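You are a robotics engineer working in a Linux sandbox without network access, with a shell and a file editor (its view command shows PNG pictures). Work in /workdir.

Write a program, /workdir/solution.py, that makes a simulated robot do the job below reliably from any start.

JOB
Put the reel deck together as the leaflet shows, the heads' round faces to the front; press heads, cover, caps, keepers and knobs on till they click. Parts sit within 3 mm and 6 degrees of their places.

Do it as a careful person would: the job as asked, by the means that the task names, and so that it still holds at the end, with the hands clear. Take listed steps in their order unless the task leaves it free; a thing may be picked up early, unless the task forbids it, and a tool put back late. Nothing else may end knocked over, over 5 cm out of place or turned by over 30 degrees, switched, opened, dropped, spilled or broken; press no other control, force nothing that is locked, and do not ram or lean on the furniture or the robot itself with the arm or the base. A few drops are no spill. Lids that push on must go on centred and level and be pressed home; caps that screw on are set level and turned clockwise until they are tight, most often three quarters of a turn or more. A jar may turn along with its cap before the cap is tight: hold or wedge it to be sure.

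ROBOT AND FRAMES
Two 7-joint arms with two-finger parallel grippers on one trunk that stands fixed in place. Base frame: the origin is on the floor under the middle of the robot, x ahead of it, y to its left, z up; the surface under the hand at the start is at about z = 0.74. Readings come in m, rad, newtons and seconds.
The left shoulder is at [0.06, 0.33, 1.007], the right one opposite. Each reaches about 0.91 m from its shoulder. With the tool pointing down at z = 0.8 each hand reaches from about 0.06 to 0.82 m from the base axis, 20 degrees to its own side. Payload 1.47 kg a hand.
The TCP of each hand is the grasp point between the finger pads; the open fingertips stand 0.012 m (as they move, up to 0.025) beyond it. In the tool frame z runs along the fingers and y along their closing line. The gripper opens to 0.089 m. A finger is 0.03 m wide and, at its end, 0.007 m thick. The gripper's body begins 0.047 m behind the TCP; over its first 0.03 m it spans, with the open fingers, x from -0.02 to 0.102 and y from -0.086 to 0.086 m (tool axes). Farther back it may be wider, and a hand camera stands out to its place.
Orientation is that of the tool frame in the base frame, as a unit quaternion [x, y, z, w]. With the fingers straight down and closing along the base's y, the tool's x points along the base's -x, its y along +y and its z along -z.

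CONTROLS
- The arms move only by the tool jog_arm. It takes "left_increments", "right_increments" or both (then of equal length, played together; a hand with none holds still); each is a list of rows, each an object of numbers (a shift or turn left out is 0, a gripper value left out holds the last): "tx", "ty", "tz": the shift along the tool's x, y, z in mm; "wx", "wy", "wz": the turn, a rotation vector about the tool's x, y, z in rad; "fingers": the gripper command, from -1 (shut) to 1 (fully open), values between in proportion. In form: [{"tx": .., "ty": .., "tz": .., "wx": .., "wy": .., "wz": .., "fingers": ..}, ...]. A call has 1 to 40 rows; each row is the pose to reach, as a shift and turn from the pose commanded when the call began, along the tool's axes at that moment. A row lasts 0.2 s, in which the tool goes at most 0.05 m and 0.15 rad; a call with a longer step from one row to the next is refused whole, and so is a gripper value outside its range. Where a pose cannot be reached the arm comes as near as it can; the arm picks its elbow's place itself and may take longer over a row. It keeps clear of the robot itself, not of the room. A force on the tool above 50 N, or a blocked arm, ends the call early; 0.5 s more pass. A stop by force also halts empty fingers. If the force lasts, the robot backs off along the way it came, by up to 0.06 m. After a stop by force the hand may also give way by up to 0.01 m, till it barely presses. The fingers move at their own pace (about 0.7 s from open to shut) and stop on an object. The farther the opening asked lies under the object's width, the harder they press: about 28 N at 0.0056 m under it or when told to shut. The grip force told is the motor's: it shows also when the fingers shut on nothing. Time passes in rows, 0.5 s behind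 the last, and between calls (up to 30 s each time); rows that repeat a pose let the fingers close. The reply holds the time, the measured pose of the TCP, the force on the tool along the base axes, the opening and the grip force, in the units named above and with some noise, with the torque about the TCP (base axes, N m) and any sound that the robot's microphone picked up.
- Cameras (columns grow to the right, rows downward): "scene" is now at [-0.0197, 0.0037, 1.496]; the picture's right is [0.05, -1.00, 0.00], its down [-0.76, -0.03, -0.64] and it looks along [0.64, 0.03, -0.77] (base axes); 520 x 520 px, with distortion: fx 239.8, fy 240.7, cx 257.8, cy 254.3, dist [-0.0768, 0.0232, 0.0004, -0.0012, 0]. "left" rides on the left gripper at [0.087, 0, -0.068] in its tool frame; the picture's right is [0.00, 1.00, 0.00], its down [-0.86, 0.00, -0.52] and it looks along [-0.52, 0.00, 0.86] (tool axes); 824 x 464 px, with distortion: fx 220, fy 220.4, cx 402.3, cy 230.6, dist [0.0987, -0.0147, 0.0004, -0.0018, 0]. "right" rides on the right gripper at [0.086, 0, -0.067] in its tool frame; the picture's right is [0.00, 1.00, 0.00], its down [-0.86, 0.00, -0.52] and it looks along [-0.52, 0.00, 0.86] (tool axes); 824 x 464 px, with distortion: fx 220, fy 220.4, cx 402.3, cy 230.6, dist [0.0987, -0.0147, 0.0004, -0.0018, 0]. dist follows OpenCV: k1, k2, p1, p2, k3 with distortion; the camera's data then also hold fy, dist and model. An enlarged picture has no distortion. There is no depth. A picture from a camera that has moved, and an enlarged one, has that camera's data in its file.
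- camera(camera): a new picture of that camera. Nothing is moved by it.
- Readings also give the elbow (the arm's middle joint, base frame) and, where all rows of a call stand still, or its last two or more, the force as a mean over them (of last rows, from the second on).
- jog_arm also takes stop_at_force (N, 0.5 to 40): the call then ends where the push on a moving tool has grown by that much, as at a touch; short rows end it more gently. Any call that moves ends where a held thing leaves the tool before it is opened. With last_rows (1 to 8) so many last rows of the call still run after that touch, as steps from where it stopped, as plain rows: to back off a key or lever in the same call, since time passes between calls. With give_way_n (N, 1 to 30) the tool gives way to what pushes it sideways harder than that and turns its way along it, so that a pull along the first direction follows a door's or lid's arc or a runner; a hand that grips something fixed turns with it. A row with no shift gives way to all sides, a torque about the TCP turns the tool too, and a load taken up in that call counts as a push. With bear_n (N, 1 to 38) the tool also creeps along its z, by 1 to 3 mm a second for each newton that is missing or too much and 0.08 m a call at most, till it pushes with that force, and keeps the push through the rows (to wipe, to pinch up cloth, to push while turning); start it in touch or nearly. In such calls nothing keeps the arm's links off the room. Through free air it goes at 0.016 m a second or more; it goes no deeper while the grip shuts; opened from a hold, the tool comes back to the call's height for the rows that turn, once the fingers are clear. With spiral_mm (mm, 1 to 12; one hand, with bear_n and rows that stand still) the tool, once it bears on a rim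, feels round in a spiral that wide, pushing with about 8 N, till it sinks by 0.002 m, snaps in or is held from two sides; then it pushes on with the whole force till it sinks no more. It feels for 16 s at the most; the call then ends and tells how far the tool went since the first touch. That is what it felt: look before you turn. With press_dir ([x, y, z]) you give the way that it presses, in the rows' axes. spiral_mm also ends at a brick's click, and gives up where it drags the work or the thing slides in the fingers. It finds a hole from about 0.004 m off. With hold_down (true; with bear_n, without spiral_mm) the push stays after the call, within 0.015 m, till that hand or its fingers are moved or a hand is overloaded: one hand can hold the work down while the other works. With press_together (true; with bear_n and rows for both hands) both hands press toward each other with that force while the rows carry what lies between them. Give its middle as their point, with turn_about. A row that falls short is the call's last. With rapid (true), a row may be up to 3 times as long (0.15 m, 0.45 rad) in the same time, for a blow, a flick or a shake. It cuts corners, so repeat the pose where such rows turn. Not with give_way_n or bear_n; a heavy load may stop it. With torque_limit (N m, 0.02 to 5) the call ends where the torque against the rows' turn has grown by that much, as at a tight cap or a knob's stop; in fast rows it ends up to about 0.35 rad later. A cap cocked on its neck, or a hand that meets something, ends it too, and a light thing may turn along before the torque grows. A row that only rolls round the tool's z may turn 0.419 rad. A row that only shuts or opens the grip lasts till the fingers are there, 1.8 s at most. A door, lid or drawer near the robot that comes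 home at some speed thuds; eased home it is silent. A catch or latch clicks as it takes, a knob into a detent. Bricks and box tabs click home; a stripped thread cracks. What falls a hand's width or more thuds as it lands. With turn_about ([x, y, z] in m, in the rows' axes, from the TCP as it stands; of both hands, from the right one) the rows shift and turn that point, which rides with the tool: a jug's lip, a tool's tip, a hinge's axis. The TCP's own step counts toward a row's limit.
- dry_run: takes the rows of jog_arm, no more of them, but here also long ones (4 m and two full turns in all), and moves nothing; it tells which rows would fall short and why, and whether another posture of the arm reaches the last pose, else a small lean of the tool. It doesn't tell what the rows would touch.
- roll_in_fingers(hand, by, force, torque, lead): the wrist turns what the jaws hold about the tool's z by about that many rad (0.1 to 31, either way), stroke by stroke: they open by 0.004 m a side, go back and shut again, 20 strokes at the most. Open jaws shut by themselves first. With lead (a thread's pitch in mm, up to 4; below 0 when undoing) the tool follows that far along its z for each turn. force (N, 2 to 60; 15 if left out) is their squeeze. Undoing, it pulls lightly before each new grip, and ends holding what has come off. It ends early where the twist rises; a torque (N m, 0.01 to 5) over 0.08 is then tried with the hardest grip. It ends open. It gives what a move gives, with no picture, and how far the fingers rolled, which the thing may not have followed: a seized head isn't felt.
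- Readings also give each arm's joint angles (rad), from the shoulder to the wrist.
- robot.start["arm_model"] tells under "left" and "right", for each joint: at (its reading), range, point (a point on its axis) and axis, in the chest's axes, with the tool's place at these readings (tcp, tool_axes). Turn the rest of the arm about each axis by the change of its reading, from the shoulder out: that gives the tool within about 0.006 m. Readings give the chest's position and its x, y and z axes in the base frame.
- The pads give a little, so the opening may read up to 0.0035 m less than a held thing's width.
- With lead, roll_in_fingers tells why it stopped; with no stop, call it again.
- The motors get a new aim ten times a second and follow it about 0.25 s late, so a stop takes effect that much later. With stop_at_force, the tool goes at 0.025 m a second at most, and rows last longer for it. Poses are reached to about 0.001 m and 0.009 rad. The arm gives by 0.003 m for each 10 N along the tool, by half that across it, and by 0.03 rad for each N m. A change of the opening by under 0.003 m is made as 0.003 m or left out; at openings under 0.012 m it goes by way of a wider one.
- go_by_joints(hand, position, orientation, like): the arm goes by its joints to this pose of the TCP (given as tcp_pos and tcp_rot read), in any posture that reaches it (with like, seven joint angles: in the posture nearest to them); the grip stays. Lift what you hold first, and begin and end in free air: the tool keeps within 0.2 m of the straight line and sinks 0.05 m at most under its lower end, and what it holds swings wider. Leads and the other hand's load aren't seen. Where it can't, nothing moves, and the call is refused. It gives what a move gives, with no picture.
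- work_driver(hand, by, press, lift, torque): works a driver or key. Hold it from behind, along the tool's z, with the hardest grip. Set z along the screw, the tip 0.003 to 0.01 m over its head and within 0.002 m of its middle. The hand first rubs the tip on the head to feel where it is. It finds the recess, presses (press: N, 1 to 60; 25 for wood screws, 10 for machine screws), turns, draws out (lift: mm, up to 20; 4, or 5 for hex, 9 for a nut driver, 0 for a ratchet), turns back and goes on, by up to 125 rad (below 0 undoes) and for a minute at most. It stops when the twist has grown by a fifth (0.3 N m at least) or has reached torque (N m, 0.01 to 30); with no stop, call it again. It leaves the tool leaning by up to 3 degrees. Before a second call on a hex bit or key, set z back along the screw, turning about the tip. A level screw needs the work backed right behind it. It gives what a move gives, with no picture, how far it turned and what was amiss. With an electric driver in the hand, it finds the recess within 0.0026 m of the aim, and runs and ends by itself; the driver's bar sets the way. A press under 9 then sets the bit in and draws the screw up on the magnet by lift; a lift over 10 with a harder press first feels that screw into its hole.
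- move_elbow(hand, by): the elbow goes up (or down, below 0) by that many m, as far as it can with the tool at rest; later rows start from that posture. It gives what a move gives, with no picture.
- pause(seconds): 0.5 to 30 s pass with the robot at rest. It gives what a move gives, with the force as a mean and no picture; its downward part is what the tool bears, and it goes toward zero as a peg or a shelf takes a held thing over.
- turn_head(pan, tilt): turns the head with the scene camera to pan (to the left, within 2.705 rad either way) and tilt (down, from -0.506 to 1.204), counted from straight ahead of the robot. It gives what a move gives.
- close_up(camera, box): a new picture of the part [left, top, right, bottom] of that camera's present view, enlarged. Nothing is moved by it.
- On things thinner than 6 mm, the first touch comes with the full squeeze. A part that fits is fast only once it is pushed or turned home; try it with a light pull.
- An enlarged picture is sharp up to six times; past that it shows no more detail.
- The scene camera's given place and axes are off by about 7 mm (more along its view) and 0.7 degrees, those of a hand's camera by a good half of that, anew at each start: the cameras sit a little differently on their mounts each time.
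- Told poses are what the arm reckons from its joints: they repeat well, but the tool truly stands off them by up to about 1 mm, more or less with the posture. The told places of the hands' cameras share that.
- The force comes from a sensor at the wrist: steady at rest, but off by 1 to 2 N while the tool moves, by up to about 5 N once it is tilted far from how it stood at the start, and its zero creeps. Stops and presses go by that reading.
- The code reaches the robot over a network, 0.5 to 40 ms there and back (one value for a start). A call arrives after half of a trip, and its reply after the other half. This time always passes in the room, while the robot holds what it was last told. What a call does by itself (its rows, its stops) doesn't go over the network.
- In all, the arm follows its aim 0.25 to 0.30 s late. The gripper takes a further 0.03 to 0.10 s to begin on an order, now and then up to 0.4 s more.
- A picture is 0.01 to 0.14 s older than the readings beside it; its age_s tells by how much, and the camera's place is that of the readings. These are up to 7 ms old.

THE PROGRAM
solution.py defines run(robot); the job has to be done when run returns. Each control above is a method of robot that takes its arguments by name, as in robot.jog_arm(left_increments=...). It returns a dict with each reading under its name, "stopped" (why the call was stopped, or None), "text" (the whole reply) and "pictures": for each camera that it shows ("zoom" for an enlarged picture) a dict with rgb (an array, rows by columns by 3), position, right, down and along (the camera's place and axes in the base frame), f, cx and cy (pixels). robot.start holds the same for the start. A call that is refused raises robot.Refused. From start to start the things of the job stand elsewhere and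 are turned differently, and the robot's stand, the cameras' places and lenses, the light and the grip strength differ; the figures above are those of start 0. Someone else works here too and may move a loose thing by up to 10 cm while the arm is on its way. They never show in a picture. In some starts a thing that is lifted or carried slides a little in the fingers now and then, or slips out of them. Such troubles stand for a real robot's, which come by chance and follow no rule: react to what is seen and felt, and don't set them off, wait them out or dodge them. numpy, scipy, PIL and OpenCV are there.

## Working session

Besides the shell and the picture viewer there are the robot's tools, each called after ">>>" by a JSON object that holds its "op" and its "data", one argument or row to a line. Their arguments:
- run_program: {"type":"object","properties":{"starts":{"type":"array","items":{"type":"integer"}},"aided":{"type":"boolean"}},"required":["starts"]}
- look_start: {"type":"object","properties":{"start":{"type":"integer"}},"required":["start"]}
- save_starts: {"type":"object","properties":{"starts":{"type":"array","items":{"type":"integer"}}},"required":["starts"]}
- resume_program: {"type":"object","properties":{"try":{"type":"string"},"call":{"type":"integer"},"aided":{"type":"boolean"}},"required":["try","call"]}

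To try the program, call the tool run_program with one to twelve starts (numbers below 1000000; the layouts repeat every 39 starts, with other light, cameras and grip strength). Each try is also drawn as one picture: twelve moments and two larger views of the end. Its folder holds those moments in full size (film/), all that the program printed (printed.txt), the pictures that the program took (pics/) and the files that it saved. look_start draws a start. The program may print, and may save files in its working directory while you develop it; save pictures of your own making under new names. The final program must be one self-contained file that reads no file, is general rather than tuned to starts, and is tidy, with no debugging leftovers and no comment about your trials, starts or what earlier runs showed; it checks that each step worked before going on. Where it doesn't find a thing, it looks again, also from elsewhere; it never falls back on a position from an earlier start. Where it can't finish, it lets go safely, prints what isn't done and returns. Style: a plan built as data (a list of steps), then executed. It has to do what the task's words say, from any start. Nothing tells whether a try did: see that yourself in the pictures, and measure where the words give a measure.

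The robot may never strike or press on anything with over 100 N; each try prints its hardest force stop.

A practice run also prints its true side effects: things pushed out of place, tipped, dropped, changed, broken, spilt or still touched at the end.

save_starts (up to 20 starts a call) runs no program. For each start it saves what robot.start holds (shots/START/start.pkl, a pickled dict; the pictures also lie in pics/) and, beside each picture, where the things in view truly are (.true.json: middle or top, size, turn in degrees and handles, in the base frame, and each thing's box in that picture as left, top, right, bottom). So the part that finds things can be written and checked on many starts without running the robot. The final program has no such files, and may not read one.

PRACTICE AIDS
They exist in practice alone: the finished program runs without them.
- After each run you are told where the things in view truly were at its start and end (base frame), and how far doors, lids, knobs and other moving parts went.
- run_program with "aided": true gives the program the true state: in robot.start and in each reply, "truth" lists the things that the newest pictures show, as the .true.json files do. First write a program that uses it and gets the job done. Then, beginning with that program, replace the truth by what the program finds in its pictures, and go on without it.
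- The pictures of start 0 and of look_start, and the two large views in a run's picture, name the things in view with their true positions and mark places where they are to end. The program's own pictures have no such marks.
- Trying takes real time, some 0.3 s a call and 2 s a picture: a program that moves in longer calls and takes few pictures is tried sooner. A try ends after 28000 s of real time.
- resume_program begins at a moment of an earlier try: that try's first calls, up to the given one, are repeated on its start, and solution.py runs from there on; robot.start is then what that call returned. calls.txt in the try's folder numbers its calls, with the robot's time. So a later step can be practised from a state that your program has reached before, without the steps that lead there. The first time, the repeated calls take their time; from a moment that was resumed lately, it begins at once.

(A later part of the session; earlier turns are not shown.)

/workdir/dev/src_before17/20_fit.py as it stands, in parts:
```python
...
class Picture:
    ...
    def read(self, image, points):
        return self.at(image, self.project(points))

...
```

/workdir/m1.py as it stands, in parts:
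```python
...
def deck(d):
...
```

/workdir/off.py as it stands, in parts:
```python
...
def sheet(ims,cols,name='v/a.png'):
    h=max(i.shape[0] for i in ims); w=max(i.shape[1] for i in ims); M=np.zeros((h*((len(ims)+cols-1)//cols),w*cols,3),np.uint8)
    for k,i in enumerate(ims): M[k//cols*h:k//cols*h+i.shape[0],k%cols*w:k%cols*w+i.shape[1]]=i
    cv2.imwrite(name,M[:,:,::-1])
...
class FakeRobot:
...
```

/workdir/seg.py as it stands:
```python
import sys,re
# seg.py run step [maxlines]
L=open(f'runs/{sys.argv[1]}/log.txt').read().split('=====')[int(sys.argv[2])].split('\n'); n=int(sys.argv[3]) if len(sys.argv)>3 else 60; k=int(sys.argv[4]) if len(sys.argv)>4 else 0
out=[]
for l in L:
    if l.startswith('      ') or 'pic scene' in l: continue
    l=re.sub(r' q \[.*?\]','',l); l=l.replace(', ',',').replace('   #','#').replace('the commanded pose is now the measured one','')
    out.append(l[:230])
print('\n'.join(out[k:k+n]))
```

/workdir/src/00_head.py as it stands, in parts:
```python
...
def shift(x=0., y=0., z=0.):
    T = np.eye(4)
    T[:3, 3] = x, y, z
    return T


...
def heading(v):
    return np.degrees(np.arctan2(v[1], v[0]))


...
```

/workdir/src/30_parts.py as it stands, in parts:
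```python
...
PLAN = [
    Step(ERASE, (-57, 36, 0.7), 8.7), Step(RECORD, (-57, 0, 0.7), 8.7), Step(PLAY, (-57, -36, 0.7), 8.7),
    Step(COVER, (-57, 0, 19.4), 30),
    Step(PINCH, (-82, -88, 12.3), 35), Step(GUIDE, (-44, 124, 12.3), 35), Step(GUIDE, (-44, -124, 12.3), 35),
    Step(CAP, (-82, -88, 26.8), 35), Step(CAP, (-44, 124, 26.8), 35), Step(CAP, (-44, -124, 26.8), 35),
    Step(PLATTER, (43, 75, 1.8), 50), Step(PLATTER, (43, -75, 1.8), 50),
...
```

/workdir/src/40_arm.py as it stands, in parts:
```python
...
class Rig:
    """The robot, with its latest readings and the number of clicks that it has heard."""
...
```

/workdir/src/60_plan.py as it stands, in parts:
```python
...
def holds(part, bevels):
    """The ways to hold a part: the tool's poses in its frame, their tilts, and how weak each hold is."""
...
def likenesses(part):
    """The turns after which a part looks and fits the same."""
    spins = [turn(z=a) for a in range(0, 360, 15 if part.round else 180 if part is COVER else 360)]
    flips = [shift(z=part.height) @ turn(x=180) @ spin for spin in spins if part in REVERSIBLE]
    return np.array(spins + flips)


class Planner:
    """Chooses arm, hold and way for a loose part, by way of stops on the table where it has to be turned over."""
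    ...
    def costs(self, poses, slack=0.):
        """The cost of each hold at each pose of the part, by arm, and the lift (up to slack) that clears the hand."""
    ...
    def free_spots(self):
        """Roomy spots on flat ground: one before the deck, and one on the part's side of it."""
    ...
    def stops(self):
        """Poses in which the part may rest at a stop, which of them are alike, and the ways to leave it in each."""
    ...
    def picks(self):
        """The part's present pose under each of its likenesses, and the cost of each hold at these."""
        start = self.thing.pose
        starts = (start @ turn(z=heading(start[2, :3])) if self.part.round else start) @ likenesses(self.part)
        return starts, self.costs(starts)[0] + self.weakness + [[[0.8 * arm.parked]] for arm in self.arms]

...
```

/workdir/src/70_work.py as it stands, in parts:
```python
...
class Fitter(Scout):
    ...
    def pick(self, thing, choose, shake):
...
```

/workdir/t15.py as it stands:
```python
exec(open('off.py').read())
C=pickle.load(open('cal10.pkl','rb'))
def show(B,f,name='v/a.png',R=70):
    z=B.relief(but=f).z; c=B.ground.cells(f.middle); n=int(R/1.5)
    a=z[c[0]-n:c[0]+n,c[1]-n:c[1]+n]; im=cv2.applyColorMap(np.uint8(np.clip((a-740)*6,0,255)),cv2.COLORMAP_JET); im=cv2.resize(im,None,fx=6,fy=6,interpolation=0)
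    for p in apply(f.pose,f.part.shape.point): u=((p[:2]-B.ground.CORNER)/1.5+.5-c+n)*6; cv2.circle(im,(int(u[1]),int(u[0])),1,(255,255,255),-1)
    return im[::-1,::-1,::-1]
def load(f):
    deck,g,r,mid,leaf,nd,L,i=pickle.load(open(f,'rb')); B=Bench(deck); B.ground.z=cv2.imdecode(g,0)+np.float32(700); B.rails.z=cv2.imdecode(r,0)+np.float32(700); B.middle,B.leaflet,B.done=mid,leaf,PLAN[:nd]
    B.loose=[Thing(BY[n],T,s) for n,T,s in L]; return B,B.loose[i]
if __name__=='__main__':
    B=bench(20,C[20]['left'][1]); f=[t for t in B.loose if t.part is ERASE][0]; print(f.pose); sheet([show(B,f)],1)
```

```bash
cd /workdir; python seg.py 017_start2 2 400 | cut -c1-200 | grep -v '^#[0-9]* pic' | head -120; cat off.py | head -60
```

```text
 record head (-57,0,0.7) cpu 208
#134 281.6 jog r  [652.3,-18.5,884.0] F [0.1,-0.1,-0.1] w26.0 
#135 283.4 go_ r  [619.3,-230.2,884.5] F [-0.2,-0.1,0.1] w26.0 
#136 284.3 jog r  [618.8,-229.9,853.7] F [0.0,-0.2,-0.1] w26.0 
#137 285.1 jog r  [619.1,-229.8,854.2] F [0.1,-0.1,0.1] w26.0 
guesses 0.85/0 0.85/1 0.76/1 0.66/0 0.62/0 0.61/0
study 0.85 0.76 [615.98,-282.96,764.73] [-1.34,1.14,1.74] [0.0,0.85,0.0] 
plan right (615,-282,786 y91 t0) -> (651,-49,831 y89 t0) hold [-0.0,0.0,35.49] lift 0.00 True
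#139 288.3 jog r  [619.1,-229.9,854.2] F [0.1,-0.1,0.1] w26.0 
#140 293.0 go_ r  [616.3,-283.3,837.0] F [0.0,-0.3,-0.3] w26.0 
#141 293.9 jog r  [615.9,-283.2,822.1] F [-0.2,0.0,0.0] w26.0 
#142 294.7 jog r  [615.8,-283.2,822.1] F [0.1,-0.2,-0.2] w26.0 
hover 0.75 1.03 [0.24,0.06,0.23] [0.0,-0.0,-0.5]
#144 295.8 jog r  [615.7,-283.0,806.6] F [0.1,-0.3,-0.3] w26.0 
#145 298.0 jog r stop_a=5 [616.0,-282.8,786.2] F [-0.1,-0.4,0.0] w26.0 
at grasp [-0.22,0.1,-0.25]
#146 298.9 jog r  [616.0,-282.8,786.3] F [0.1,-0.4,0.2] w17.9 
#147 299.9 jog r  [616.0,-282.8,807.1] F [0.1,0.1,-0.8] w17.9 
carry 14 [814.0,814.0,814.0,842.0,857.0,858.0,874.0,877.0,877.0,877.0,876.0,872.0,862.0,861.0] 0.01
#148 303.6 jog r  [651.5,-48.8,851.8] F [0.4,-0.1,-0.1] w17.9 
#149 304.4 jog r  [651.7,-48.8,851.6] F [0.6,-0.4,0.2] w17.9 
load 0.23[-0.5,0.4,-0.0]0 0.10[-0.4,0.1,-0.2]0 0.19[-0.5,0.1,5.5]-24 0.32[4.0,0.2,2.1]-17 0.34[6.9,0.1,0.5]-11 SLID 
seat [0.29,-0.09,0.0] [0.29,-0.04,0.06,0.03,-0.02,-0.03] 0.70
carry 4 [865.0,865.0,863.0,851.0] 0.05
#151 306.3 jog r  [651.9,-59.9,850.5] F [-0.1,-0.3,0.8] w17.9 
#152 307.1 jog r  [651.9,-59.9,850.4] F [0.0,-0.2,1.3] w17.9 
load 0.49[0.1,0.0,0.0]0 0.37[0.0,0.1,0.2]0 0.34[-1.8,0.2,4.9]6 0.26[-6.2,-0.0,5.8]-5 0.29[-5.2,-0.1,6.8]0  
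seat [0.3,0.07,0.0] [0.31,0.21,0.31,0.02,0.02,-0.02] 0.80
#154 308.3 jog r  [651.8,-59.6,848.2] F [-2.9,-1.4,7.6] w17.9 
#155 309.2 jog r  [652.1,-59.3,846.2] F [-4.7,-1.6,12.9] w17.9 
#156 310.2 jog r  [652.2,-59.2,844.0] F [-3.3,0.2,13.0] w17.9 
#157 311.4 jog r stop_a=4 [652.1,-59.0,844.0] F [0.7,1.8,0.3] w17.9 stopped in row 3 (right hand): the force on the tool changed by as much as was asked; the commanded pose now lies on the row's lin
foot [0.29,1.17,14.27]
#158 319.2 jog r bear_n=18 spiral=2.5 [653.8,-56.1,843.8] F [0.5,0.7,0.3] w17.9 the right tool went since the first touch: [0.0017,0.0028,-0.0004] | heard: snap | stopped in row 5 (right hand): it san
spiralled [1.99,4.07,14.07]
#159 319.9 jog r  [653.4,-56.2,844.2] F [3.4,2.3,-7.4] w17.9 
carry 3 [850.0,850.0,850.0] 0.06
#160 321.3 jog r  [651.6,-60.5,855.0] F [0.1,0.0,-0.5] w17.9 heard: pop
#161 322.1 jog r  [651.8,-60.5,855.1] F [0.1,0.1,-0.4] w17.9 
load 0.49[0.1,-0.0,0.0]0 0.38[0.0,-0.0,0.0]0 0.24[-8.6,0.2,3.1]-24 0.35[-0.9,0.0,-0.9]-6 0.34[-3.9,0.0,5.1]0  
seat [0.06,-0.25,0.0] [0.07,-0.04,0.47,0.03,0.06,-0.04] 0.79
carry 3 [850.0,850.0,850.0] 0.08
#163 323.7 jog r  [651.7,-59.9,850.3] F [-0.9,-0.2,2.1] w17.9 
#164 324.4 jog r  [651.7,-60.0,850.3] F [-0.8,0.0,2.4] w17.9 
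load 0.53[0.0,-0.1,0.0]0 0.41[-0.1,-0.1,0.1]0 0.26[-8.8,0.2,3.2]-24 0.41[-4.7,0.4,8.2]6 0.39[-1.0,-0.0,1.2]0  
seat [0.33,-0.16,0.0] [0.33,0.03,0.42,0.02,0.03,-0.02] 0.81
#166 325.6 jog r  [651.9,-59.0,847.3] F [-4.9,-1.1,8.5] w17.9 
#167 326.6 jog r  [652.4,-58.9,846.4] F [-4.8,0.6,12.8] w17.9 
#168 327.5 jog r  [652.1,-58.6,843.4] F [-3.8,3.2,12.5] w17.9 heard: snap
#169 328.7 jog r stop_a=4 [652.0,-58.5,843.4] F [-0.2,0.5,1.0] w17.9 stopped in row 3 (right hand): the force on the tool changed by as much as was asked; the commanded pose now lies on the row's lin
foot [-0.06,2.01,13.68]
#170 334.9 jog r bear_n=18 spiral=3.5 [650.8,-59.3,843.5] F [0.5,0.5,0.2] w17.9 the right tool went since the first touch: [-0.0017,-0.0009,-0.0001] | stopped in row 5 (right hand): it sank and bears 
spiralled [-1.26,1.21,13.78]
#171 335.6 jog r  [650.5,-59.3,843.9] F [3.8,2.2,-7.7] w17.9 
carry 3 [850.0,850.0,850.0] 0.09
#172 337.0 jog r  [652.2,-60.7,855.1] F [0.0,-0.2,-0.3] w17.9 heard: pop
#173 337.8 jog r  [652.2,-60.6,855.2] F [0.1,-0.2,-0.3] w17.9 
load 0.52[0.0,-0.0,0.0]0 0.39[-0.0,0.0,0.2]0 0.25[-9.0,0.3,3.3]-25 0.25[-6.7,-0.1,6.2]-6 0.32[-5.7,0.0,7.3]0  
seat [0.45,-0.3,0.0] [0.46,-0.01,0.68,0.03,0.07,-0.02] 0.80
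carry 3 [850.0,850.0,850.0] 0.08
#175 339.4 jog r  [652.3,-60.3,850.3] F [1.4,0.8,1.8] w17.9 
#176 340.1 jog r  [652.2,-60.3,850.3] F [1.7,0.9,2.1] w17.9 
load 0.53[0.0,-0.0,0.0]0 0.40[0.0,-0.0,-0.0]0 0.34[-6.1,-0.0,7.7]0 0.37[-3.9,0.2,7.0]5 0.26[-7.2,-0.1,6.9]-5  
seat [0.03,-0.22,0.0] [0.03,-0.09,0.31,0.03,0.01,-0.04] 0.81
#178 341.3 jog r  [652.1,-59.2,848.0] F [0.9,1.5,7.4] w17.9 
#179 342.2 jog r  [652.1,-58.9,846.5] F [-1.4,1.9,12.8] w17.9 
#180 343.2 jog r  [652.3,-58.4,843.6] F [0.2,4.4,12.9] w17.9 heard: snap
#181 344.5 jog r stop_a=4 [652.2,-58.4,843.6] F [1.7,0.9,1.6] w17.9 stopped in row 4 (right hand): the force on the tool changed by as much as was asked; the commanded pose now lies on the row's lin
foot [0.32,2.21,13.87]
#182 361.6 jog r bear_n=18 spiral=5 [652.4,-57.2,843.4] F [5.8,10.3,5.4] w17.9 the right tool went since the first touch: [0.0002,0.0012,-0.0001]
spiralled [0.52,3.41,13.67]
#183 362.4 jog r  [651.6,-58.7,844.4] F [7.3,10.8,-4.3] w18.5 
SETBACK the record head does not go on
#184 363.4 jog r  [650.9,-65.3,859.9] F [-0.1,0.0,-0.1] w0.0 stopped in row 1 (right hand): the held thing left the tool; 
#185 364.8 jog r  [651.2,-65.2,860.3] F [0.2,0.0,-0.1] w26.0 
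#186 365.9 jog r  [650.9,-65.3,899.2] F [0.1,-0.2,-0.5] w26.0 
#187 368.8 go_ r  [300.9,-549.2,1049.9] F [0.2,-0.1,-0.3] w26.0 
#199 375.1 go_ r  [690.5,-77.3,952.1] F [0.3,-0.1,0.0] w26.0 
#200 376.7 jog r  [689.8,-77.4,952.2] F [0.3,-0.2,-0.1] w26.0 
#202 378.6 go_ r  [624.8,24.3,918.8] F [0.2,0.0,-0.1] w26.0 
#203 379.3 jog r  [624.6,24.6,918.7] F [0.4,-0.1,-0.3] w26.0 
#205 382.1 go_ r  [643.2,-60.2,946.6] F [0.5,0.2,0.3] w26.0 
#206 382.8 jog r  [643.0,-60.7,946.2] F [0.2,0.0,-0.1] w26.0 
#208 385.5 go_ r  [693.1,-74.3,953.3] F [0.1,-0.1,-0.2] w26.0 
#209 386.2 jog r  [693.1,-74.3,953.0] F [-0.1,-0.3,-0.3] w26.0 
#211 388.4 go_ r  [666.4,-43.0,952.8] F [0.2,-0.2,-0.3] w26.0 
#212 389.1 jog r  [666.2,-43.1,952.3] F [0.1,-0.2,-0.2] w26.0 
cal right [0.0,0.01,0.0,-0.0,0.0,0.0,-0.24,-0.45,0.0,0.0,0.0,-0.04] [0.49,0.45,0.52,0.52,0.51] 0.15
deck [708.9,-49.28,795.0,0.0,0.0,-0.09]
survey [708.9,-49.28,795.0,0.0,0.0,-0.09] 
#214 421.7 go_ r  [299.6,-550.1,1049.7] F [0.1,-0.2,0.0] w26.0 
survey [708.9,-49.28,795.0,0.0,0.0,-0.09] 
#225 453.6 go_ l  [543.4,412.4,951.7] F [0.5,0.5,0.2] w88.8 
#226 454.4 jog l  [544.0,412.3,952.2] F [0.7,0.8,0.7] w88.8 
#228 459.5 go_ l  [779.7,412.6,952.2] F [0.5,0.4,0.6] w88.8 
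#229 460.3 jog l  [779.2,412.9,952.4] F [0.6,0.2,0.6] w88.8 
#231 464.4 go_ l  [543.5,183.0,952.6] F [0.7,0.7,0.1] w88.8 
#232 465.1 jog l  [543.8,182.8,952.6] F [0.4,0.4,0.4] w88.8 
#234 471.1 go_ l  [778.8,182.8,952.5] F [0.6,0.8,0.9] w88.8 
#235 471.9 jog l  [778.5,182.8,952.2] F [0.7,0.8,0.6] w88.8 
#237 478.3 go_ l  [299.4,550.2,1049.9] F [0.4,0.3,0.0] w88.8 
#238 481.6 go_ r  [544.7,-44.5,949.9] F [0.2,-0.1,-0.2] w26.0 
#239 483.1 jog r  [544.8,-44.5,949.9] F [0.3,-0.3,-0.2] w26.0 
#241 490.1 go_ r  [781.2,-57.6,950.3] F [0.5,-0.4,0.0] w26.0 
#242 490.9 jog r  [781.0,-57.4,949.8] F [0.2,-0.3,-0.1] w26.0 
#244 498.1 go_ r  [546.1,-287.9,950.0] F [0.3,-0.4,-0.3] w26.0 
#245 498.9 jog r  [546.3,-287.3,949.9] F [0.2,-0.1,0.0] w26.0 
#247 504.1 go_ r  [781.0,-287.3,949.7] F [0.2,-0.2,-0.2] w26.0 
#248 504.8 jog r  [780.8,-287.2,949.9] F [0.2,-0.1,-0.1] w26.0 
#250 510.4 go_ r  [545.3,-518.0,949.8] F [0.4,-0.1,-0.1] w26.0 
#251 511.1 jog r  [546.1,-517.8,949.8] F [0.3,-0.1,-0.1] w26.0 
#253 514.1 go_ r  [781.7,-517.0,949.9] F [0.1,-0.2,-0.1] w26.0 
#254 514.8 jog r  [781.4,-517.3,949.7] F [0.3,-0.2,-0.1] w26.0 
#256 519.0 jog r  [781.4,-517.3,949.7] F [0.3,-0.1,-0.1] w26.0 
#257 521.4 go_ r  [808.1,-297.7,821.0] F [0.4,-0.1,-0.1] w26.0 
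#258 522.9 jog r  [808.1,-297.6,821.0] F [0.3,-0.1,0.0] w26.0 
guesses 0.37/176 0.36/82 0.35/177 0.35/177 0.32/177 0.32/175
SETBACK the record head is not where it was seen
#260 526.1 go_ r  [299.6,-550.4,1050.3] F [0.0,-0.2,-0.1] w26.0 
survey [708.9,-49.28,795.0,0.0,0.0,-0.09] 
import glob,pickle,json,sys
exec(''.join(open(f).read() for f in sorted(glob.glob('/workdir/src/[0-9]*.py'))))
np.set_printoptions(precision=2,suppress=True,linewidth=170)
def told(p):
    T=np.eye(4); T[:3,:3]=Rotation.from_matrix(np.c_[p['right'],p['down'],p['along']]).as_matrix(); T[:3,3]=np.array(p['position'])*1000; return T
def corr(x): return shift(*x[:3])@turn(*x[3:6])
def pic(p,x=np.zeros(6)):
    q=Picture(np.ascontiguousarray(p['rgb']),p['f'],(p['cx'],p['cy']),told(p)@corr(x)); q.told=told(p); q.raw=p; return q
def loadj(d):
    out=[]
    for f in sorted(glob.glob(d+'/pics/*_zoom.json')):
        p=json.load(open(f)); p['rgb']=cv2.imread(f[:-4]+'png')[:,:,::-1]; out.append(p)
    return out
def draw(p,items,s=1,gain=1.3,col=(0,255,0),crop=None):
    im=cv2.resize(np.clip(p.rgb*gain,0,255).astype(np.uint8),None,fx=s,fy=s,interpolation=cv2.INTER_CUBIC if s>=1 else cv2.INTER_AREA)
    for sh,T in items:
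        i,uv,n=p.outline(sh,T)
        for u in (uv+.5)*s-.5: cv2.circle(im,tuple(np.round(u*8).astype(int)),7,col,-1,cv2.LINE_AA,3)
    if crop is not None:
        c,w,h=crop; u=(p.project(c)*s); im=cv2.getRectSubPix(im,(w,h),(float(round(u[0]))+.5*(w%2==0),float(round(u[1]))+.5*(h%2==0)))
    return im[::-1,::-1]
def sheet(ims,cols,name='v/a.png'):
    h=max(i.shape[0] for i in ims); w=max(i.shape[1] for i in ims); M=np.zeros((h*((len(ims)+cols-1)//cols),w*cols,3),np.uint8)
    for k,i in enumerate(ims): M[k//cols*h:k//cols*h+i.shape[0],k%cols*w:k%cols*w+i.shape[1]]=i
    cv2.imwrite(name,M[:,:,::-1])
def dimfit(build,d,free,groups,reaches,gsig,vsig=(.3,.3,.3,.12,.12,.12),dsig=3.):
    """groups: list of [pose, pictures]; refines dims, group poses and per-view camera offsets"""
    d=dict(d); views=[(gi,p) for gi,(T,ps) in enumerate(groups) for p in ps]
    base=[p.pose.copy() for _,p in views]; T0=[g[0] for g in groups]
    nd,ng,nv=len(free),len(groups),len(views); d0=np.array([d[k] for k in free],float)+1e-3
    x=np.zeros(nd+6*ng+6*nv); sig=np.r_[[dsig]*nd,np.tile(gsig,ng),np.tile(vsig,nv)]
    for reach in reaches:
        for k,v in zip(free,d0+x[:nd]): d[k]=v
        S=build(d); dP=[]
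        for k in free:
            for e in (1e-4,-1e-4):
                S2=build(dict(d,**{k:d[k]+e}))
                if len(S2.point)==len(S.point): break
            dP.append((S2.point-S.point)/e)
        Js,Ms,Ws=[],[],[]
        for vi,(gi,p) in enumerate(views):
            a,b=nd+6*gi,nd+6*ng+6*vi
            T=moved(T0[gi],x[a:a+6]); p.pose=moved(base[vi],x[b:b+6]); groups[gi][0]=T
            i,uv,n=p.outline(S,T)
            if len(i)<5: continue
            sc=p.f/np.linalg.norm(apply(T,S.point[i]).mean(0)-p.pose[:3,3])
            off,cl=p.nearest_edges(uv,n,max(1.5,reach*sc)); goal=uv+off[:,None]*n
            f=lambda P,T,C:((p.pixels(apply(inv(C)@T,P))-goal)*n).sum(1)/sc
            m=f(S.point[i],T,p.pose); J=np.zeros((len(i),len(x)),np.float32)
            for k in range(nd): J[:,k]=(f(S.point[i]+.01*dP[k][i],T,p.pose)-m)/.01
            for k,e in enumerate(np.eye(6)*.01):
                J[:,a+k]=(f(S.point[i],moved(T,e),p.pose)-m)/.01; J[:,b+k]=(f(S.point[i],T,moved(p.pose,e))-m)/.01
            Js.append(J);Ms.append(m);Ws.append(cl)
        J,m,cl=np.concatenate(Js).astype(float),np.concatenate(Ms),np.concatenate(Ws); st=np.zeros(len(x))
        for wd in (.7*reach,.4*reach,.3*reach):
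            w=cl/(1+((m+J@st)/wd)**2)**2/(3*wd)**2
            st=-np.linalg.solve(J.T@(w[:,None]*J)+np.diag(sig**-2.),J.T@(w*m)+x/sig**2)
        x=x+st
    print('support',np.mean(cl*np.exp(-((m+J@st)/reach)**2)).round(3),{k:round(float(d[k]),2) for k in free})
    return d,x[nd+6*ng:].reshape(-1,6)
```

```bash
cd /workdir; grep -c '^load' runs/017_start*/log.txt; grep -n 'SLID' runs/01[57]_start*/log.txt | cut -c1-220; python pp.py 017_start2 1,2 load 0.6
```

```text
runs/017_start2/log.txt:7
runs/017_start23/log.txt:0
runs/017_start4/log.txt:20
runs/017_start9/log.txt:18
runs/015_start13/log.txt:2388:load 0.44[0.2, 0.0, -0.0]0 0.32[0.2, 0.0, 0.1]0 0.52[-3.6, 0.2, 5.3]25 0.42[-5.9, 0.2, 5.0]17 0.37[3.7, -0.4, -6.0]12 SLID TRUE[-5.5, -3.8, 2.1] t34
runs/015_start9/log.txt:125:load 0.42[-0.1, -0.0, -0.0]0 0.35[0.3, -0.0, 0.3]0 0.63[-2.9, 0.1, -0.0]0 0.52[-4.5, 0.0, 3.4]5 0.49[-6.3, 0.0, 1.8]-5 SLID TRUE[-1.7, -0.1, 0.3] t0
runs/017_start2/log.txt:233:load 0.23[-0.5, 0.4, -0.0]0 0.10[-0.4, 0.1, -0.2]0 0.19[-0.5, 0.1, 5.5]-24 0.32[4.0, 0.2, 2.1]-17 0.34[6.9, 0.1, 0.5]-11 SLID 
runs/017_start4/log.txt:237:load 0.70[-0.2, -0.3, 0.0]0 0.57[-0.2, -0.2, 0.3]0 0.73[-0.7, 0.7, 5.6]1 0.69[-1.8, 0.3, 7.2]3 0.58[-1.5, -0.2, 2.1]-5 SLID 
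runs/017_start4/log.txt:657:load 0.57[0.0, -0.3, 0.0]0 0.65[-1.0, 0.9, 2.5]0 0.65[-1.1, 0.9, 2.6]0 0.61[-1.2, 0.8, 2.8]-2 0.36[2.2, 0.0, 0.4]-24 SLID TRUE[-0.1, -0.2, 0.5] t0
0 150_zoom.png; 1 174_zoom.png; 2 177_zoom.png; 3 187_zoom.png; 4 190_zoom.png; 5 200_zoom.png; 6 203_zoom.png; 
```

View /workdir/v/a.png

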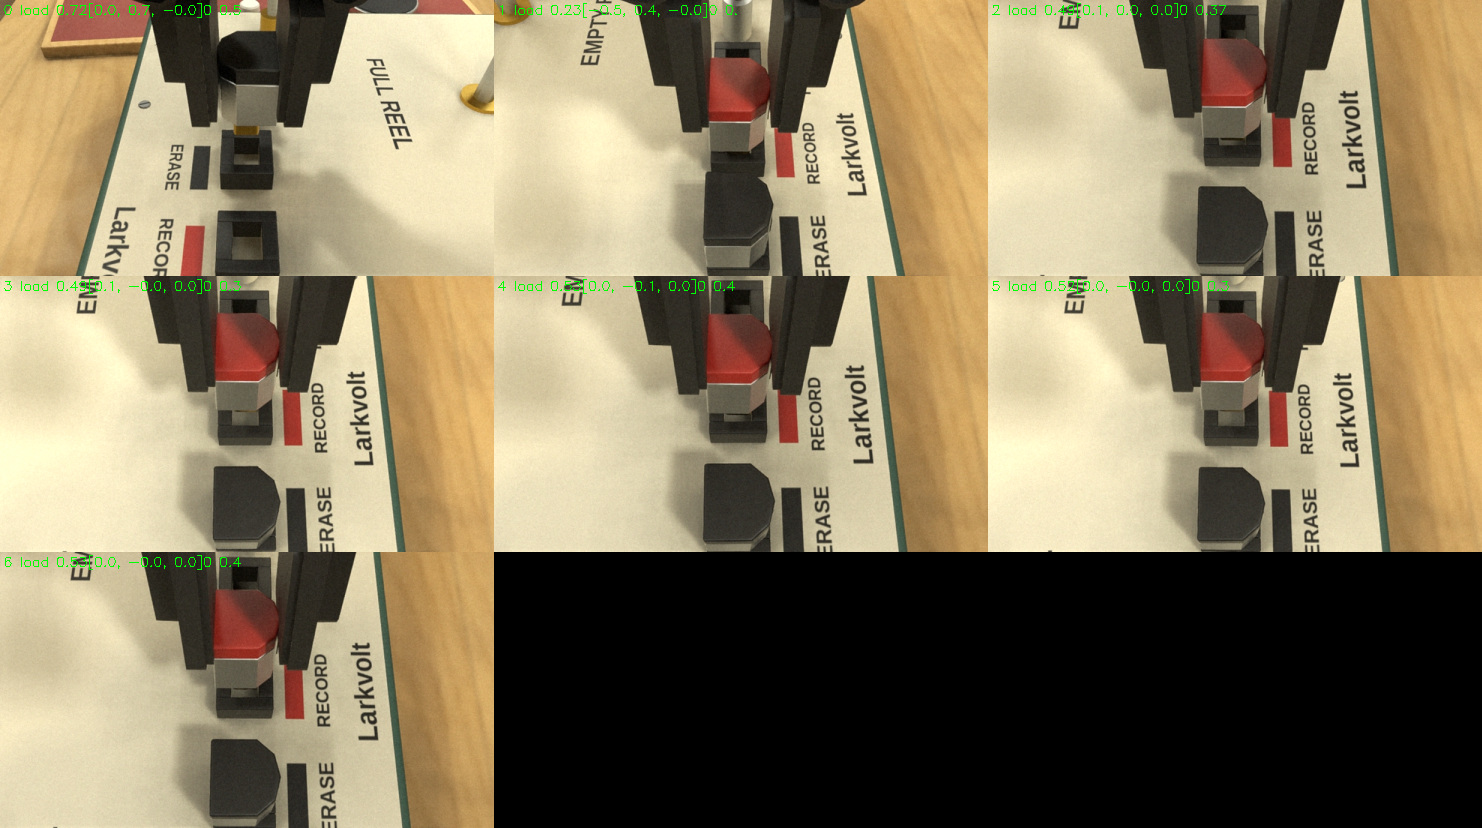

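```bash
cd /workdir; sed -n 60,200p off.py; cat > t21.py <<'EOF'
exec(open('t15.py').read().split("if __name__")[0])
def log(*a): print(*a)
B,f=load('runs/017_start23/none1.pkl'); rig=Rig(FakeRobot(23)); print(f.pose, B.middle, B.deck[:3,3])
P=Planner(B,rig.arms,f); starts,pick=P.picks(); print('picks',np.isfinite(pick).sum((1,2)), P.free_spots())
for a in range(2):
    ok=np.flatnonzero(np.isfinite(pick[a,0]))
    print(sorted(set((int(heading((starts[0]@P.holds[h])[:,0])),int(round(np.degrees(np.arcsin((starts[0]@P.holds[h])[2,0]))))) for h in ok)))
step=PLAN[0]; seats=B.deck@shift(*step.seat)@likenesses(f.part); put,lift=P.costs(seats); print('put',np.isfinite(put).sum((1,2)))
resting,alike,(leaving,target,risk)=P.stops(); again=P.costs(resting)[0]; leave,_=P.costs(leaving,.2)
print('again',np.isfinite(again).any((0,2)).astype(int)); print('leave',np.isfinite(leave).any((0,2)).astype(int))
print('first',np.isfinite(pick.min(1)[:,None]+leave).any((0,2)).astype(int))
print('last',np.isfinite(put.min(1)[:,None]+again).any((0,2)).astype(int))
sheet([show(B,f,R=130)],1)
EOF
python t21.py
```

```text
    return d,x[nd+6*ng:].reshape(-1,6)
STARTS=[1,2,4,5,9,12,13,15,17,20,22,23]
def data(s):
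    D=pickle.load(open(f'/workdir/runs/010_start{s}/data.pkl','rb')); V=[]
    for v in D['views']:
        p=Picture(cv2.imdecode(v['png'],1),v['f'],v['centre'],v['told'].copy()); p.__dict__.update({k:v[k] for k in v if k not in('png','centre')})
        if v['hand'] is not None: p.own=[(fingers(v['width']),v['hand'])]; p.hidden_by=list(p.own)
        V.append(p)
    return V,D['things']
def caldata(s):
    V,th=data(s); C=pickle.load(open('/workdir/cal10.pkl','rb'))[s]
    for p in V:
        if p.side: p.pose=p.told@C[p.side][0]; p.white=np.float32(C[p.side][2])
        else: p.pose=p.told@C['scene']; p.white=np.float32(C['scene_white'])
    D=C['left'][1]; P=[V[0]]+V[3:7]; F=C['scene']
    x,sup=fit(lambda x:[(p,p.told@F@corr(x),DECK,D) for p in P],[5,5,8,1,1,1],[4,3,2,1.5,1,1])
    for p in V[:9]: p.pose=p.told@F@corr(x)
    return V,th,D
BY={k.name:k for k in KIT}
def bench(s,deck):
    B=Bench(deck); B.ground.z,B.rails.z,B.middle,B.leaflet,L=pickle.load(open(f'/workdir/v/bench{s}.pkl','rb'))
    B.loose=[Thing(BY[n],T,sc) for n,T,sc in L]; return B
class FakeRobot:
    def __init__(self,s): self.start=pickle.load(open(f'/workdir/shots/{s}/start.pkl','rb'))
[[  -0.94    0.      0.33  476.05]
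 [   0.33   -0.      0.94 -116.08]
 [   0.      1.      0.    750.  ]
 [   0.      0.      0.      1.  ]] [ 619.5 -100.5  749. ] [652.27 -98.42 795.  ]
picks [294 338] [array([ 480., -111.,  740.]), array([ 649.5, -351. ,  749. ])]
[(-109, -40), (-109, -30), (-109, -20), (-109, -10), (-109, 0), (-109, 10), (-109, 20), (-109, 30), (70, -10), (70, 0), (70, 10), (70, 20), (70, 30), (70, 40)]
[(-109, -40), (-109, -30), (-109, -20), (-109, -10), (-109, 0), (-109, 10), (-109, 20), (-109, 30), (70, -10), (70, 0), (70, 10), (70, 20), (70, 30), (70, 40), (70, 50), (70, 60)]
put [ 258 1197]
again [1 1 1 1 1 1 1 1 1 1 1 1 1 1 1 1 1 1 1 1 1 1 1 1 1 1 1 1 1 1 1 1 1 1 1 1 1 1 1 1 1 1 1 1 1 1 1 1 1 1 1 1 1 1 1 1 1 1 1 1 1 1 1 1 1 1 1 1 1 1 1 1]
leave [1 1 1 1 1 1 1 1 1 1 1 1 1 1 1 1 1 1 1 1 1 1 1 1 1 1 1 1 1 1 1 1 1 1 1 1 1 1 1 1 1 1 1 1 1 1 1 1 1 1 1 1 1 1 1 1 1 1 1 1 1 1 1 1 1 1 1 1 1 1 1 1]
first [0 0 0 0 0 0 0 0 0 0 0 0 0 0 0 0 0 0 0 0 0 0 0 0 0 0 0 0 0 0 0 0 0 0 0 0 0 0 0 0 0 0 0 0 0 0 0 0 0 0 0 0 0 0 0 0 0 0 0 0 0 0 0 0 0 0 0 0 0 0 0 0]
last [1 1 1 1 1 1 1 1 1 1 1 1 0 0 0 0 0 0 0 0 0 0 0 0 1 1 1 1 0 0 0 0 0 0 1 1 1 1 1 1 1 1 1 1 1 1 1 1 0 0 0 0 0 0 0 0 0 0 0 0 1 1 1 1 1 0 0 0 0 0 0 1]
```

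```bash
cd /workdir; grep -n -B3 -A7 '^set down' runs/017_start23/log.txt | cut -c1-250; for s in 4 9; do echo == $s; grep -A14 '^set down' runs/017_start$s/log.txt | grep -v pic | cut -c1-170 | grep -v go_; done
```

```text
90-   #59 113.4 jog r  [520.9, -289.6, 820.1] F [0.0, -0.6, -0.1] w20.0 q [-0.1, 0.1, 0.2, 2.5, 0.4, 0.3, 0.1] 
91-   #60 117.0 jog r  [455.9, -111.5, 781.5] F [0.8, -1.0, 0.3] w20.0 q [2.0, 1.2, -1.0, 2.7, 0.3, -0.6, 1.3] 
92-   #61 120.0 jog r stop_a=4 [455.8, -110.7, 771.5] F [0.6, -0.7, 1.4] w20.0 q [2.0, 1.2, -1.0, 2.7, 0.3, -0.6, 1.3] stopped in row 12 (right hand): the force on the tool changed by as much as was asked; the commanded pose now lies on the row's li
93:set down [-0.0, 0.42, -0.49]
94-   #62 121.1 jog r  [455.8, -110.7, 771.5] F [0.7, -0.9, 0.6] w26.4 q [2.0, 1.2, -1.0, 2.7, 0.3, -0.6, 1.3] 
95-   #63 122.2 jog r  [455.4, -111.6, 811.6] F [0.9, -1.1, 0.6] w26.4 q [2.1, 1.1, -1.1, 2.8, 0.2, -0.6, 1.2] 
96-   #64 123.3 jog r  [455.8, -111.4, 841.2] F [0.8, -0.7, 0.4] w26.4 q [2.1, 1.0, -1.2, 2.8, 0.2, -0.5, 1.1] 
97-   #65 125.9 go_ r  [420.4, -113.7, 841.2] F [0.2, 0.0, 0.1] w26.4 q [0.6, -0.1, -0.0, 2.6, -0.6, 0.3, 1.1] 
98-   #66 126.6 jog r  [420.6, -113.8, 841.6] F [0.1, -0.2, 0.3] w26.4 q [0.6, -0.1, -0.0, 2.6, -0.6, 0.3, 1.1] 
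99-   #67 pic right
100-guesses 0.79/86 0.78/86 0.78/90 0.74/91 0.73/90 0.73/89
== 4
set down [0.18, 0.42, -1.52]
   #76 159.2 jog r  [431.3, 86.0, 772.1] F [0.4, -0.2, 1.2] w26.5 q [1.1, 0.8, 0.0, 2.3, 0.6, -1.0, -0.0] 
   #77 160.4 jog r  [431.4, 86.0, 812.0] F [0.3, -0.2, 0.5] w26.5 q [1.1, 0.7, 0.0, 2.4, 0.6, -1.0, -0.1] 
   #78 161.5 jog r  [431.5, 85.5, 826.8] F [0.6, -0.4, 0.5] w26.5 q [1.1, 0.6, -0.0, 2.4, 0.6, -0.9, -0.1] 
   #80 164.4 jog r  [410.0, 73.7, 856.5] F [0.4, -0.1, 0.5] w26.5 q [0.9, 0.2, -0.0, 2.3, -0.3, 0.4, 0.6] 
guesses 0.93/0 0.92/1 0.92/1 0.89/0 0.76/1 0.75/1
study 0.93 1.05 [455.68, 100.91, 754.6] [1.03, 1.38, 2.07] [0.93, 0.0, 0.04] TRUE[-1.7, -0.9, -0.6] t0
plan right (455,100,776 y121 t0) -> (563,149,831 y-95 t0) hold [0.0, -0.0, 35.49] lift 0.00 True
   #82 168.2 jog r  [409.9, 73.7, 856.5] F [0.3, -0.1, 0.5] w26.5 q [0.9, 0.2, -0.0, 2.3, -0.3, 0.4, 0.6] 
   #84 172.0 jog r  [455.1, 101.0, 811.3] F [0.2, 0.1, 0.4] w26.5 q [0.8, 0.6, 0.0, 1.7, -0.0, 0.8, -1.3] 
   #85 172.7 jog r  [455.1, 101.0, 811.5] F [0.2, 0.1, 0.4] w26.5 q [0.8, 0.6, 0.0, 1.7, -0.0, 0.8, -1.3] 
--
set down [0.32, -0.22, -0.07]
   #307 531.6 jog l  [550.9, 432.7, 777.5] F [0.0, 0.5, 0.3] w20.4 q [0.0, 0.4, -0.2, 2.1, -0.2, 0.6, -1.6] 
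   #308 532.6 jog l  [550.3, 432.9, 801.3] F [-0.1, 0.6, -0.3] w20.4 q [0.0, 0.3, -0.2, 2.1, -0.2, 0.7, -1.6] 
   #309 534.2 jog l  [553.4, 502.7, 850.8] F [0.0, 0.6, -0.3] w20.4 q [-0.4, 0.4, -0.0, 1.8, 0.4, 1.1, -2.2] 
   #310 534.9 jog l  [553.4, 502.6, 850.6] F [0.2, 0.3, -0.2] w20.4 q [-0.4, 0.4, -0.0, 1.8, 0.4, 1.1, -2.2] 
guesses 0.75/89 0.75/90 0.75/89 0.74/90 0.74/89 0.74/1
   #312 536.9 jog l  [553.8, 449.0, 856.1] F [-0.3, 0.4, 0.1] w20.4 q [-0.1, 0.2, -0.1, 2.1, -0.2, 0.8, -1.6] 
   #313 537.6 jog l  [553.7, 449.2, 855.8] F [0.1, 0.4, 0.1] w20.4 q [-0.1, 0.2, -0.1, 2.1, -0.2, 0.8, -1.6] 
study 0.74 2.75 [551.19, 443.8, 756.38] [0.42, -4.5, -0.94] [] TRUE[-0.2, 0.2, -0.4] t86
plan left (551,443,775 y-52 t0) -> (560,-11,848 y-20 t0) hold [0.0, 0.0, 26.98] lift 0.00 True
   #315 540.8 jog l  [551.4, 443.4, 803.3] F [-0.3, 0.0, -0.5] w20.4 q [-0.1, 0.4, -0.1, 2.1, 0.1, 0.7, -1.2] 
   #316 541.6 jog l  [551.3, 443.6, 804.1] F [-0.1, 0.6, 0.1] w20.4 q [-0.1, 0.4, -0.1, 2.1, 0.1, 0.7, -1.2] 
--
set down [0.3, -0.27, 0.05]
   #354 597.9 jog l  [550.8, 463.8, 777.5] F [0.2, 0.1, -0.3] w20.7 q [-1.1, 1.0, 0.7, 1.6, 0.3, 1.3, -2.3] 
   #355 598.9 jog l  [550.6, 464.0, 802.1] F [0.4, 0.4, -0.4] w20.7 q [-1.1, 1.0, 0.7, 1.6, 0.3, 1.4, -2.2] 
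   #356 600.0 jog l  [550.2, 463.9, 816.7] F [0.2, 0.5, -0.4] w20.7 q [-1.2, 0.9, 0.7, 1.6, 0.3, 1.4, -2.2] 
   #358 602.2 jog l  [552.8, 502.3, 851.4] F [0.1, 0.2, -0.3] w20.7 q [-0.5, 0.4, 0.0, 1.8, 0.3, 1.1, -2.2] 
guesses 0.90/1 0.90/1 0.79/179 0.79/179 0.61/27 0.61/27
study 0.92 2.63 [550.96, 452.15, 756.82] [0.18, 3.93, -0.68] [] TRUE[0.0, -0.1, -1.8] t0
plan left (550,452,775 y94 t0) -> (560,-11,848 y-125 t0) hold [0.0, 0.0, 26.98] lift 0.00 True
   #360 604.6 jog l  [552.9, 502.3, 851.4] F [0.1, 0.2, 0.0] w20.7 q [-0.5, 0.4, 0.0, 1.8, 0.3, 1.1, -2.2] 
   #362 610.5 jog l  [550.9, 452.3, 804.5] F [-0.2, 0.4, -0.1] w20.7 q [-0.2, 0.4, -0.0, 2.1, 0.0, 0.7, 1.4] 
   #363 611.2 jog l  [551.0, 452.3, 804.6] F [0.0, 0.4, -0.4] w20.7 q [-0.2, 0.4, -0.0, 2.1, 0.0, 0.7, 1.4] 
--
set down [0.34, -0.06, 0.03]
   #481 805.5 jog r  [707.4, -263.7, 787.3] F [0.5, -0.2, 0.1] w39.4 q [0.1, 0.8, -0.0, 1.4, 0.0, 1.0, 2.2] 
   #482 806.6 jog r  [706.3, -263.6, 821.8] F [0.6, -0.5, 0.0] w39.4 q [0.1, 0.8, -0.0, 1.3, 0.0, 1.0, 2.2] 
== 9
set down [0.28, 0.29, 0.12]
   #62 122.8 jog r  [413.0, 21.8, 773.6] F [0.1, 1.1, 1.0] w26.5 q [1.1, 0.9, 0.0, 1.6, -0.8, 1.5, 2.6] 
   #63 124.0 jog r  [412.9, 21.0, 813.1] F [-0.2, 1.1, 0.4] w26.5 q [1.1, 0.8, 0.0, 1.6, -0.8, 1.6, 2.5] 
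   #64 126.0 jog r  [402.9, 41.1, 848.6] F [0.1, 0.5, 0.2] w26.5 q [0.8, 0.4, 0.1, 1.9, -0.4, 1.1, 2.3] 
   #65 126.8 jog r  [403.0, 41.2, 848.5] F [-0.1, 0.3, 0.3] w26.5 q [0.8, 0.4, 0.1, 1.9, -0.4, 1.1, 2.3] 
guesses 0.95/1 0.95/1 0.84/0 0.83/0 0.83/1 0.83/1
study 0.95 1.25 [427.02, -1.52, 752.66] [0.88, -0.25, -1.44] [0.95, 0.0, 0.01] TRUE[-1.0, 0.5, 1.3] t0
plan right (427,-1,775 y29 t0) -> (541,42,831 y-91 t0) hold [0.0, -0.0, 35.49] lift 0.00 True
   #67 130.1 jog r  [403.0, 41.2, 848.5] F [0.1, 0.3, 0.3] w26.5 q [0.8, 0.4, 0.1, 1.9, -0.4, 1.1, 2.3] 
   #69 134.0 jog r  [426.8, -1.2, 811.1] F [0.0, 0.0, 0.3] w26.5 q [0.7, 0.3, 0.0, 2.1, -0.0, 0.7, 0.2] 
   #70 134.8 jog r  [426.8, -1.3, 811.0] F [0.0, 0.0, 0.2] w26.5 q [0.7, 0.3, 0.0, 2.1, -0.0, 0.7, 0.2] 
hover 0.82 0.49 [-0.15, 0.07, -0.44] [0.0, -0.0, -0.26]
--
set down [0.05, 0.32, 0.47]
   #101 193.4 jog r  [598.1, -266.4, 789.3] F [0.1, 0.0, 0.2] w26.5 q [0.2, 0.6, -0.1, 1.7, 0.1, 1.0, 0.0] 
   #102 194.5 jog r  [598.3, -267.3, 829.0] F [0.2, -0.1, -0.3] w26.5 q [0.2, 0.5, -0.1, 1.7, 0.1, 1.1, 0.0] 
   #103 196.2 jog r  [542.2, -253.1, 852.6] F [0.1, 0.0, 0.7] w26.5 q [0.5, 0.1, -0.3, 2.4, -0.4, 0.3, 0.8] 
   #104 197.0 jog r  [542.4, -253.4, 852.7] F [0.1, 0.2, 0.6] w26.5 q [0.5, 0.1, -0.3, 2.4, -0.4, 0.3, 0.8] 
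guesses 0.81/90 0.80/90 0.80/88 0.79/88 0.79/88 0.77/89
   #106 200.0 jog r  [589.5, -269.9, 854.0] F [-0.1, 0.1, 0.1] w26.5 q [0.3, 0.5, -0.2, 1.7, 0.1, 1.1, 0.0] 
   #107 200.7 jog r  [589.5, -270.0, 854.0] F [-0.1, 0.0, 0.0] w26.5 q [0.3, 0.5, -0.2, 1.7, 0.1, 1.1, 0.0] 
study 0.74 89.11 [590.0, -268.85, 757.23] [0.32, -2.05, -1.2] [0.63, 0.74, 0.63] 
plan right (609,-275,784 y7 t-28) -> (412,21,773 y-60 t59) hold [26.84, -0.0, 33.49] lift 0.00 False
   #109 215.7 jog r  [608.3, -283.3, 818.7] F [0.6, -0.2, -0.6] w26.5 q [0.0, 0.9, -0.1, 1.1, 0.3, 1.6, -0.1] 
   #110 216.4 jog r  [608.2, -283.4, 818.8] F [0.2, 0.0, -0.3] w26.5 q [0.0, 0.9, -0.1, 1.1, 0.3, 1.6, -0.1] 
--
set down [-1.02, -0.04, 0.12]
   #150 303.2 jog r  [411.5, 22.5, 772.9] F [0.1, 1.3, 1.0] w26.5 q [1.2, 0.9, -0.1, 1.6, -0.7, 1.5, 2.5] 
   #151 304.3 jog r  [411.3, 22.3, 812.7] F [0.1, 1.2, 0.8] w26.5 q [1.2, 0.8, -0.1, 1.6, -0.7, 1.5, 2.5] 
   #152 306.2 jog r  [399.6, 41.6, 849.2] F [0.3, 0.2, 0.6] w26.5 q [0.9, 0.4, 0.0, 1.9, -0.4, 1.0, 2.2] 
   #153 307.0 jog r  [400.2, 40.9, 848.9] F [0.1, 0.6, 0.4] w26.5 q [0.9, 0.4, 0.0, 1.9, -0.4, 1.0, 2.2] 
guesses 0.91/2 0.90/1 0.72/1 0.71/0 0.70/1 0.66/1
study 0.91 0.82 [426.26, -2.03, 753.25] [1.25, -0.41, -1.01] [0.0, 0.91, 0.0] 
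plan right (423,-3,778 y30 t9) -> (541,9,833 y-91 t10) hold [0.0, 3.56, 38.18] lift 0.00 True
   #155 310.5 jog r  [400.1, 40.9, 848.9] F [0.0, 0.5, 0.4] w26.5 q [0.9, 0.4, 0.0, 1.9, -0.4, 1.0, 2.2] 
   #157 314.5 jog r  [423.7, -4.7, 813.2] F [0.1, -0.1, 0.5] w26.5 q [0.7, 0.2, 0.0, 2.3, -0.1, 0.4, 0.3] 
   #158 315.2 jog r  [423.6, -4.6, 813.4] F [0.1, 0.2, 0.5] w26.5 q [0.7, 0.2, 0.0, 2.3, -0.1, 0.4, 0.3] 
hover 0.72 0.51 [-0.08, -0.12, -0.12] [0.0, 0.0, -0.12]
--
set down [0.52, -0.64, 1.37]
   #573 972.6 jog l  [459.9, 291.1, 778.8] F [0.3, 0.1, 0.9] w29.3 q [0.7, 0.7, 0.0, 2.7, 1.1, -1.2, 0.3] 
   #574 973.7 jog l  [459.6, 291.7, 808.9] F [0.2, 0.0, 0.5] w29.3 q [0.7, 0.6, 0.0, 2.7, 1.1, -1.1, 0.2] 
   #575 975.0 jog l  [460.2, 291.1, 899.7] F [0.8, -0.1, 0.7] w29.3 q [0.7, 0.2, 0.0, 2.7, 1.4, -1.0, -0.2] 
   #577 979.0 jog l  [432.9, 257.7, 853.7] F [0.6, 0.2, 0.7] w29.3 q [0.2, -0.2, 0.1, 2.7, -0.6, 0.6, 1.5] 
   #578 979.7 jog l  [433.0, 257.8, 854.0] F [0.4, 0.2, 0.6] w29.3 q [0.2, -0.2, 0.1, 2.7, -0.6, 0.6, 1.5] 
guesses 0.90/0 0.90/3 0.69/26 0.65/28 0.62/27 0.62/27
study 0.90 2.69 [471.22, 296.08, 759.17] [-1.87, -1.77, -2.6] [] TRUE[-1.2, -0.1, -1.2] t0
plan left (471,296,775 y-108 t0) -> (506,-122,825 y58 t0) hold [0.0, 0.0, 26.94] lift 0.00 True
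   #580 981.9 jog l  [433.0, 257.8, 854.0] F [0.3, 0.2, 0.6] w29.3 q [0.2, -0.2, 0.1, 2.7, -0.6, 0.6, 1.5] 
   #582 987.3 jog l  [470.9, 296.1, 810.7] F [0.3, 0.0, 0.7] w29.3 q [0.2, 0.1, -0.2, 2.4, 0.0, 0.6, -1.8] 
   #583 988.0 jog l  [471.0, 296.2, 810.9] F [0.4, -0.1, 0.7] w29.3 q [0.2, 0.1, -0.2, 2.4, 0.0, 0.6, -1.8] 
```

```bash
cd /workdir; grep '=====' runs/017_start9/log.txt | awk '{print $NF}' | tr '\n' ' '; echo; grep '   #' runs/017_start9/log.txt | tail -2 | cut -c1-80; grep -c 'pic ' runs/017_start9/log.txt; ls -la --time-style=full-iso runs/017_start*/log.txt runs/017_start*/solution.py runs/017_start*/film.png; cat dig.py; nproc; df -h /workdir | tail -1; du -sh runs
```

```text
96 115 228 231 234 237 241 246 248 250 253 256 258 260 270 272 274 276 
   #598 1014.3 jog l  [505.4, -123.0, 870.4] F [0.3, 0.1, 0.7] w29.3 q [0.9, 0.7
   #599 1017.8 go_ l  [299.8, 549.9, 1049.3] F [0.2, 0.1, 0.6] w29.3 q [-0.8, -0
114
-rw-r--r-- 1 agent agent 1172393 1970-01-01 00:00:00.000000000 +0000 runs/017_start2/film.png
-rw-r--r-- 1 agent agent   57692 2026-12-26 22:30:23.475987557 +0000 runs/017_start2/log.txt
-rw-r--r-- 1 agent agent   93346 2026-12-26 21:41:59.918393353 +0000 runs/017_start2/solution.py
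-rw-r--r-- 1 agent agent 1151644 1970-01-01 00:00:00.000000000 +0000 runs/017_start23/film.png
-rw-r--r-- 1 agent agent   21236 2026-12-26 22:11:06.557721055 +0000 runs/017_start23/log.txt
-rw-r--r-- 1 agent agent   93346 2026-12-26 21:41:58.244813392 +0000 runs/017_start23/solution.py
-rw-r--r-- 1 agent agent 1259716 1970-01-01 00:00:00.000000000 +0000 runs/017_start4/film.png
-rw-r--r-- 1 agent agent   83551 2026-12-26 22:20:06.208926659 +0000 runs/017_start4/log.txt
-rw-r--r-- 1 agent agent   93346 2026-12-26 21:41:59.752096772 +0000 runs/017_start4/solution.py
-rw-r--r-- 1 agent agent 1255945 1970-01-01 00:00:00.000000000 +0000 runs/017_start9/film.png
-rw-r--r-- 1 agent agent   79925 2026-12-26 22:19:18.790802455 +0000 runs/017_start9/log.txt
-rw-r--r-- 1 agent agent   93346 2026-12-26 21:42:01.121715611 +0000 runs/017_start9/solution.py
import sys,re
def dig(f):
    out=[];line=''
    for l in open(f):
        l=l.rstrip('\n')
        if l.startswith('====='): out.append(line); line=' '.join(l.split()[1:3])[:9]+':'
        elif l.startswith('plan'):
            m=re.match(r'plan (\w)\w+ \(.* (y\S+ t\S+)\) -> \(.* (y\S+ t\S+)\).* (\w+)$',l); line+=' P%s[%s>%s]%s'%(m[1],m[2].split()[1],m[3].split()[1],'' if m[4]=='True' else 'stop')
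        elif l.startswith('SETBACK'): line+=' !!'+re.sub(r'stopped.*?: ','',l[8:])[:48]+'!!'
        elif l.startswith('load'): line+=' L'+l.split()[1][1:4]+(' SLID' if 'SLID' in l else '')
        elif l.startswith('seat'): line+='/'+l.split()[-1][1:]
        elif l.startswith('proud'): line+=' pr%s'%l.split()[1]
        elif l.startswith('pressed'): line+=' ps%s'%l.split()[1]
        elif l.startswith('   #'):
            if 'heard' in l: line+=' <'+l.split('heard:')[1].split('|')[0].strip()[:12]+'>'
            if 'out of reach' in l: line+=' OOR'
        elif l.startswith('foot'): line+=' f%.1f'%eval(l[5:])[2]
        elif l.startswith('spiralled'): line+=' SP%s'%str([round(v,1) for v in eval(l[10:])]).replace(' ','')
        elif 'REFUSED' in l: line+=' ref'
        elif l.startswith('survey'): line+=' S'
        elif l.startswith('carry') and float(l.split()[-1])>6: line+=' nocarry'
    out.append(line); return out
for d in sys.argv[1:]:
    print('##',d); print('\n'.join(dig(d+'/log.txt')))
2
/dev/vda        252G  3.5G   78G   5% /
1.9G	runs
```

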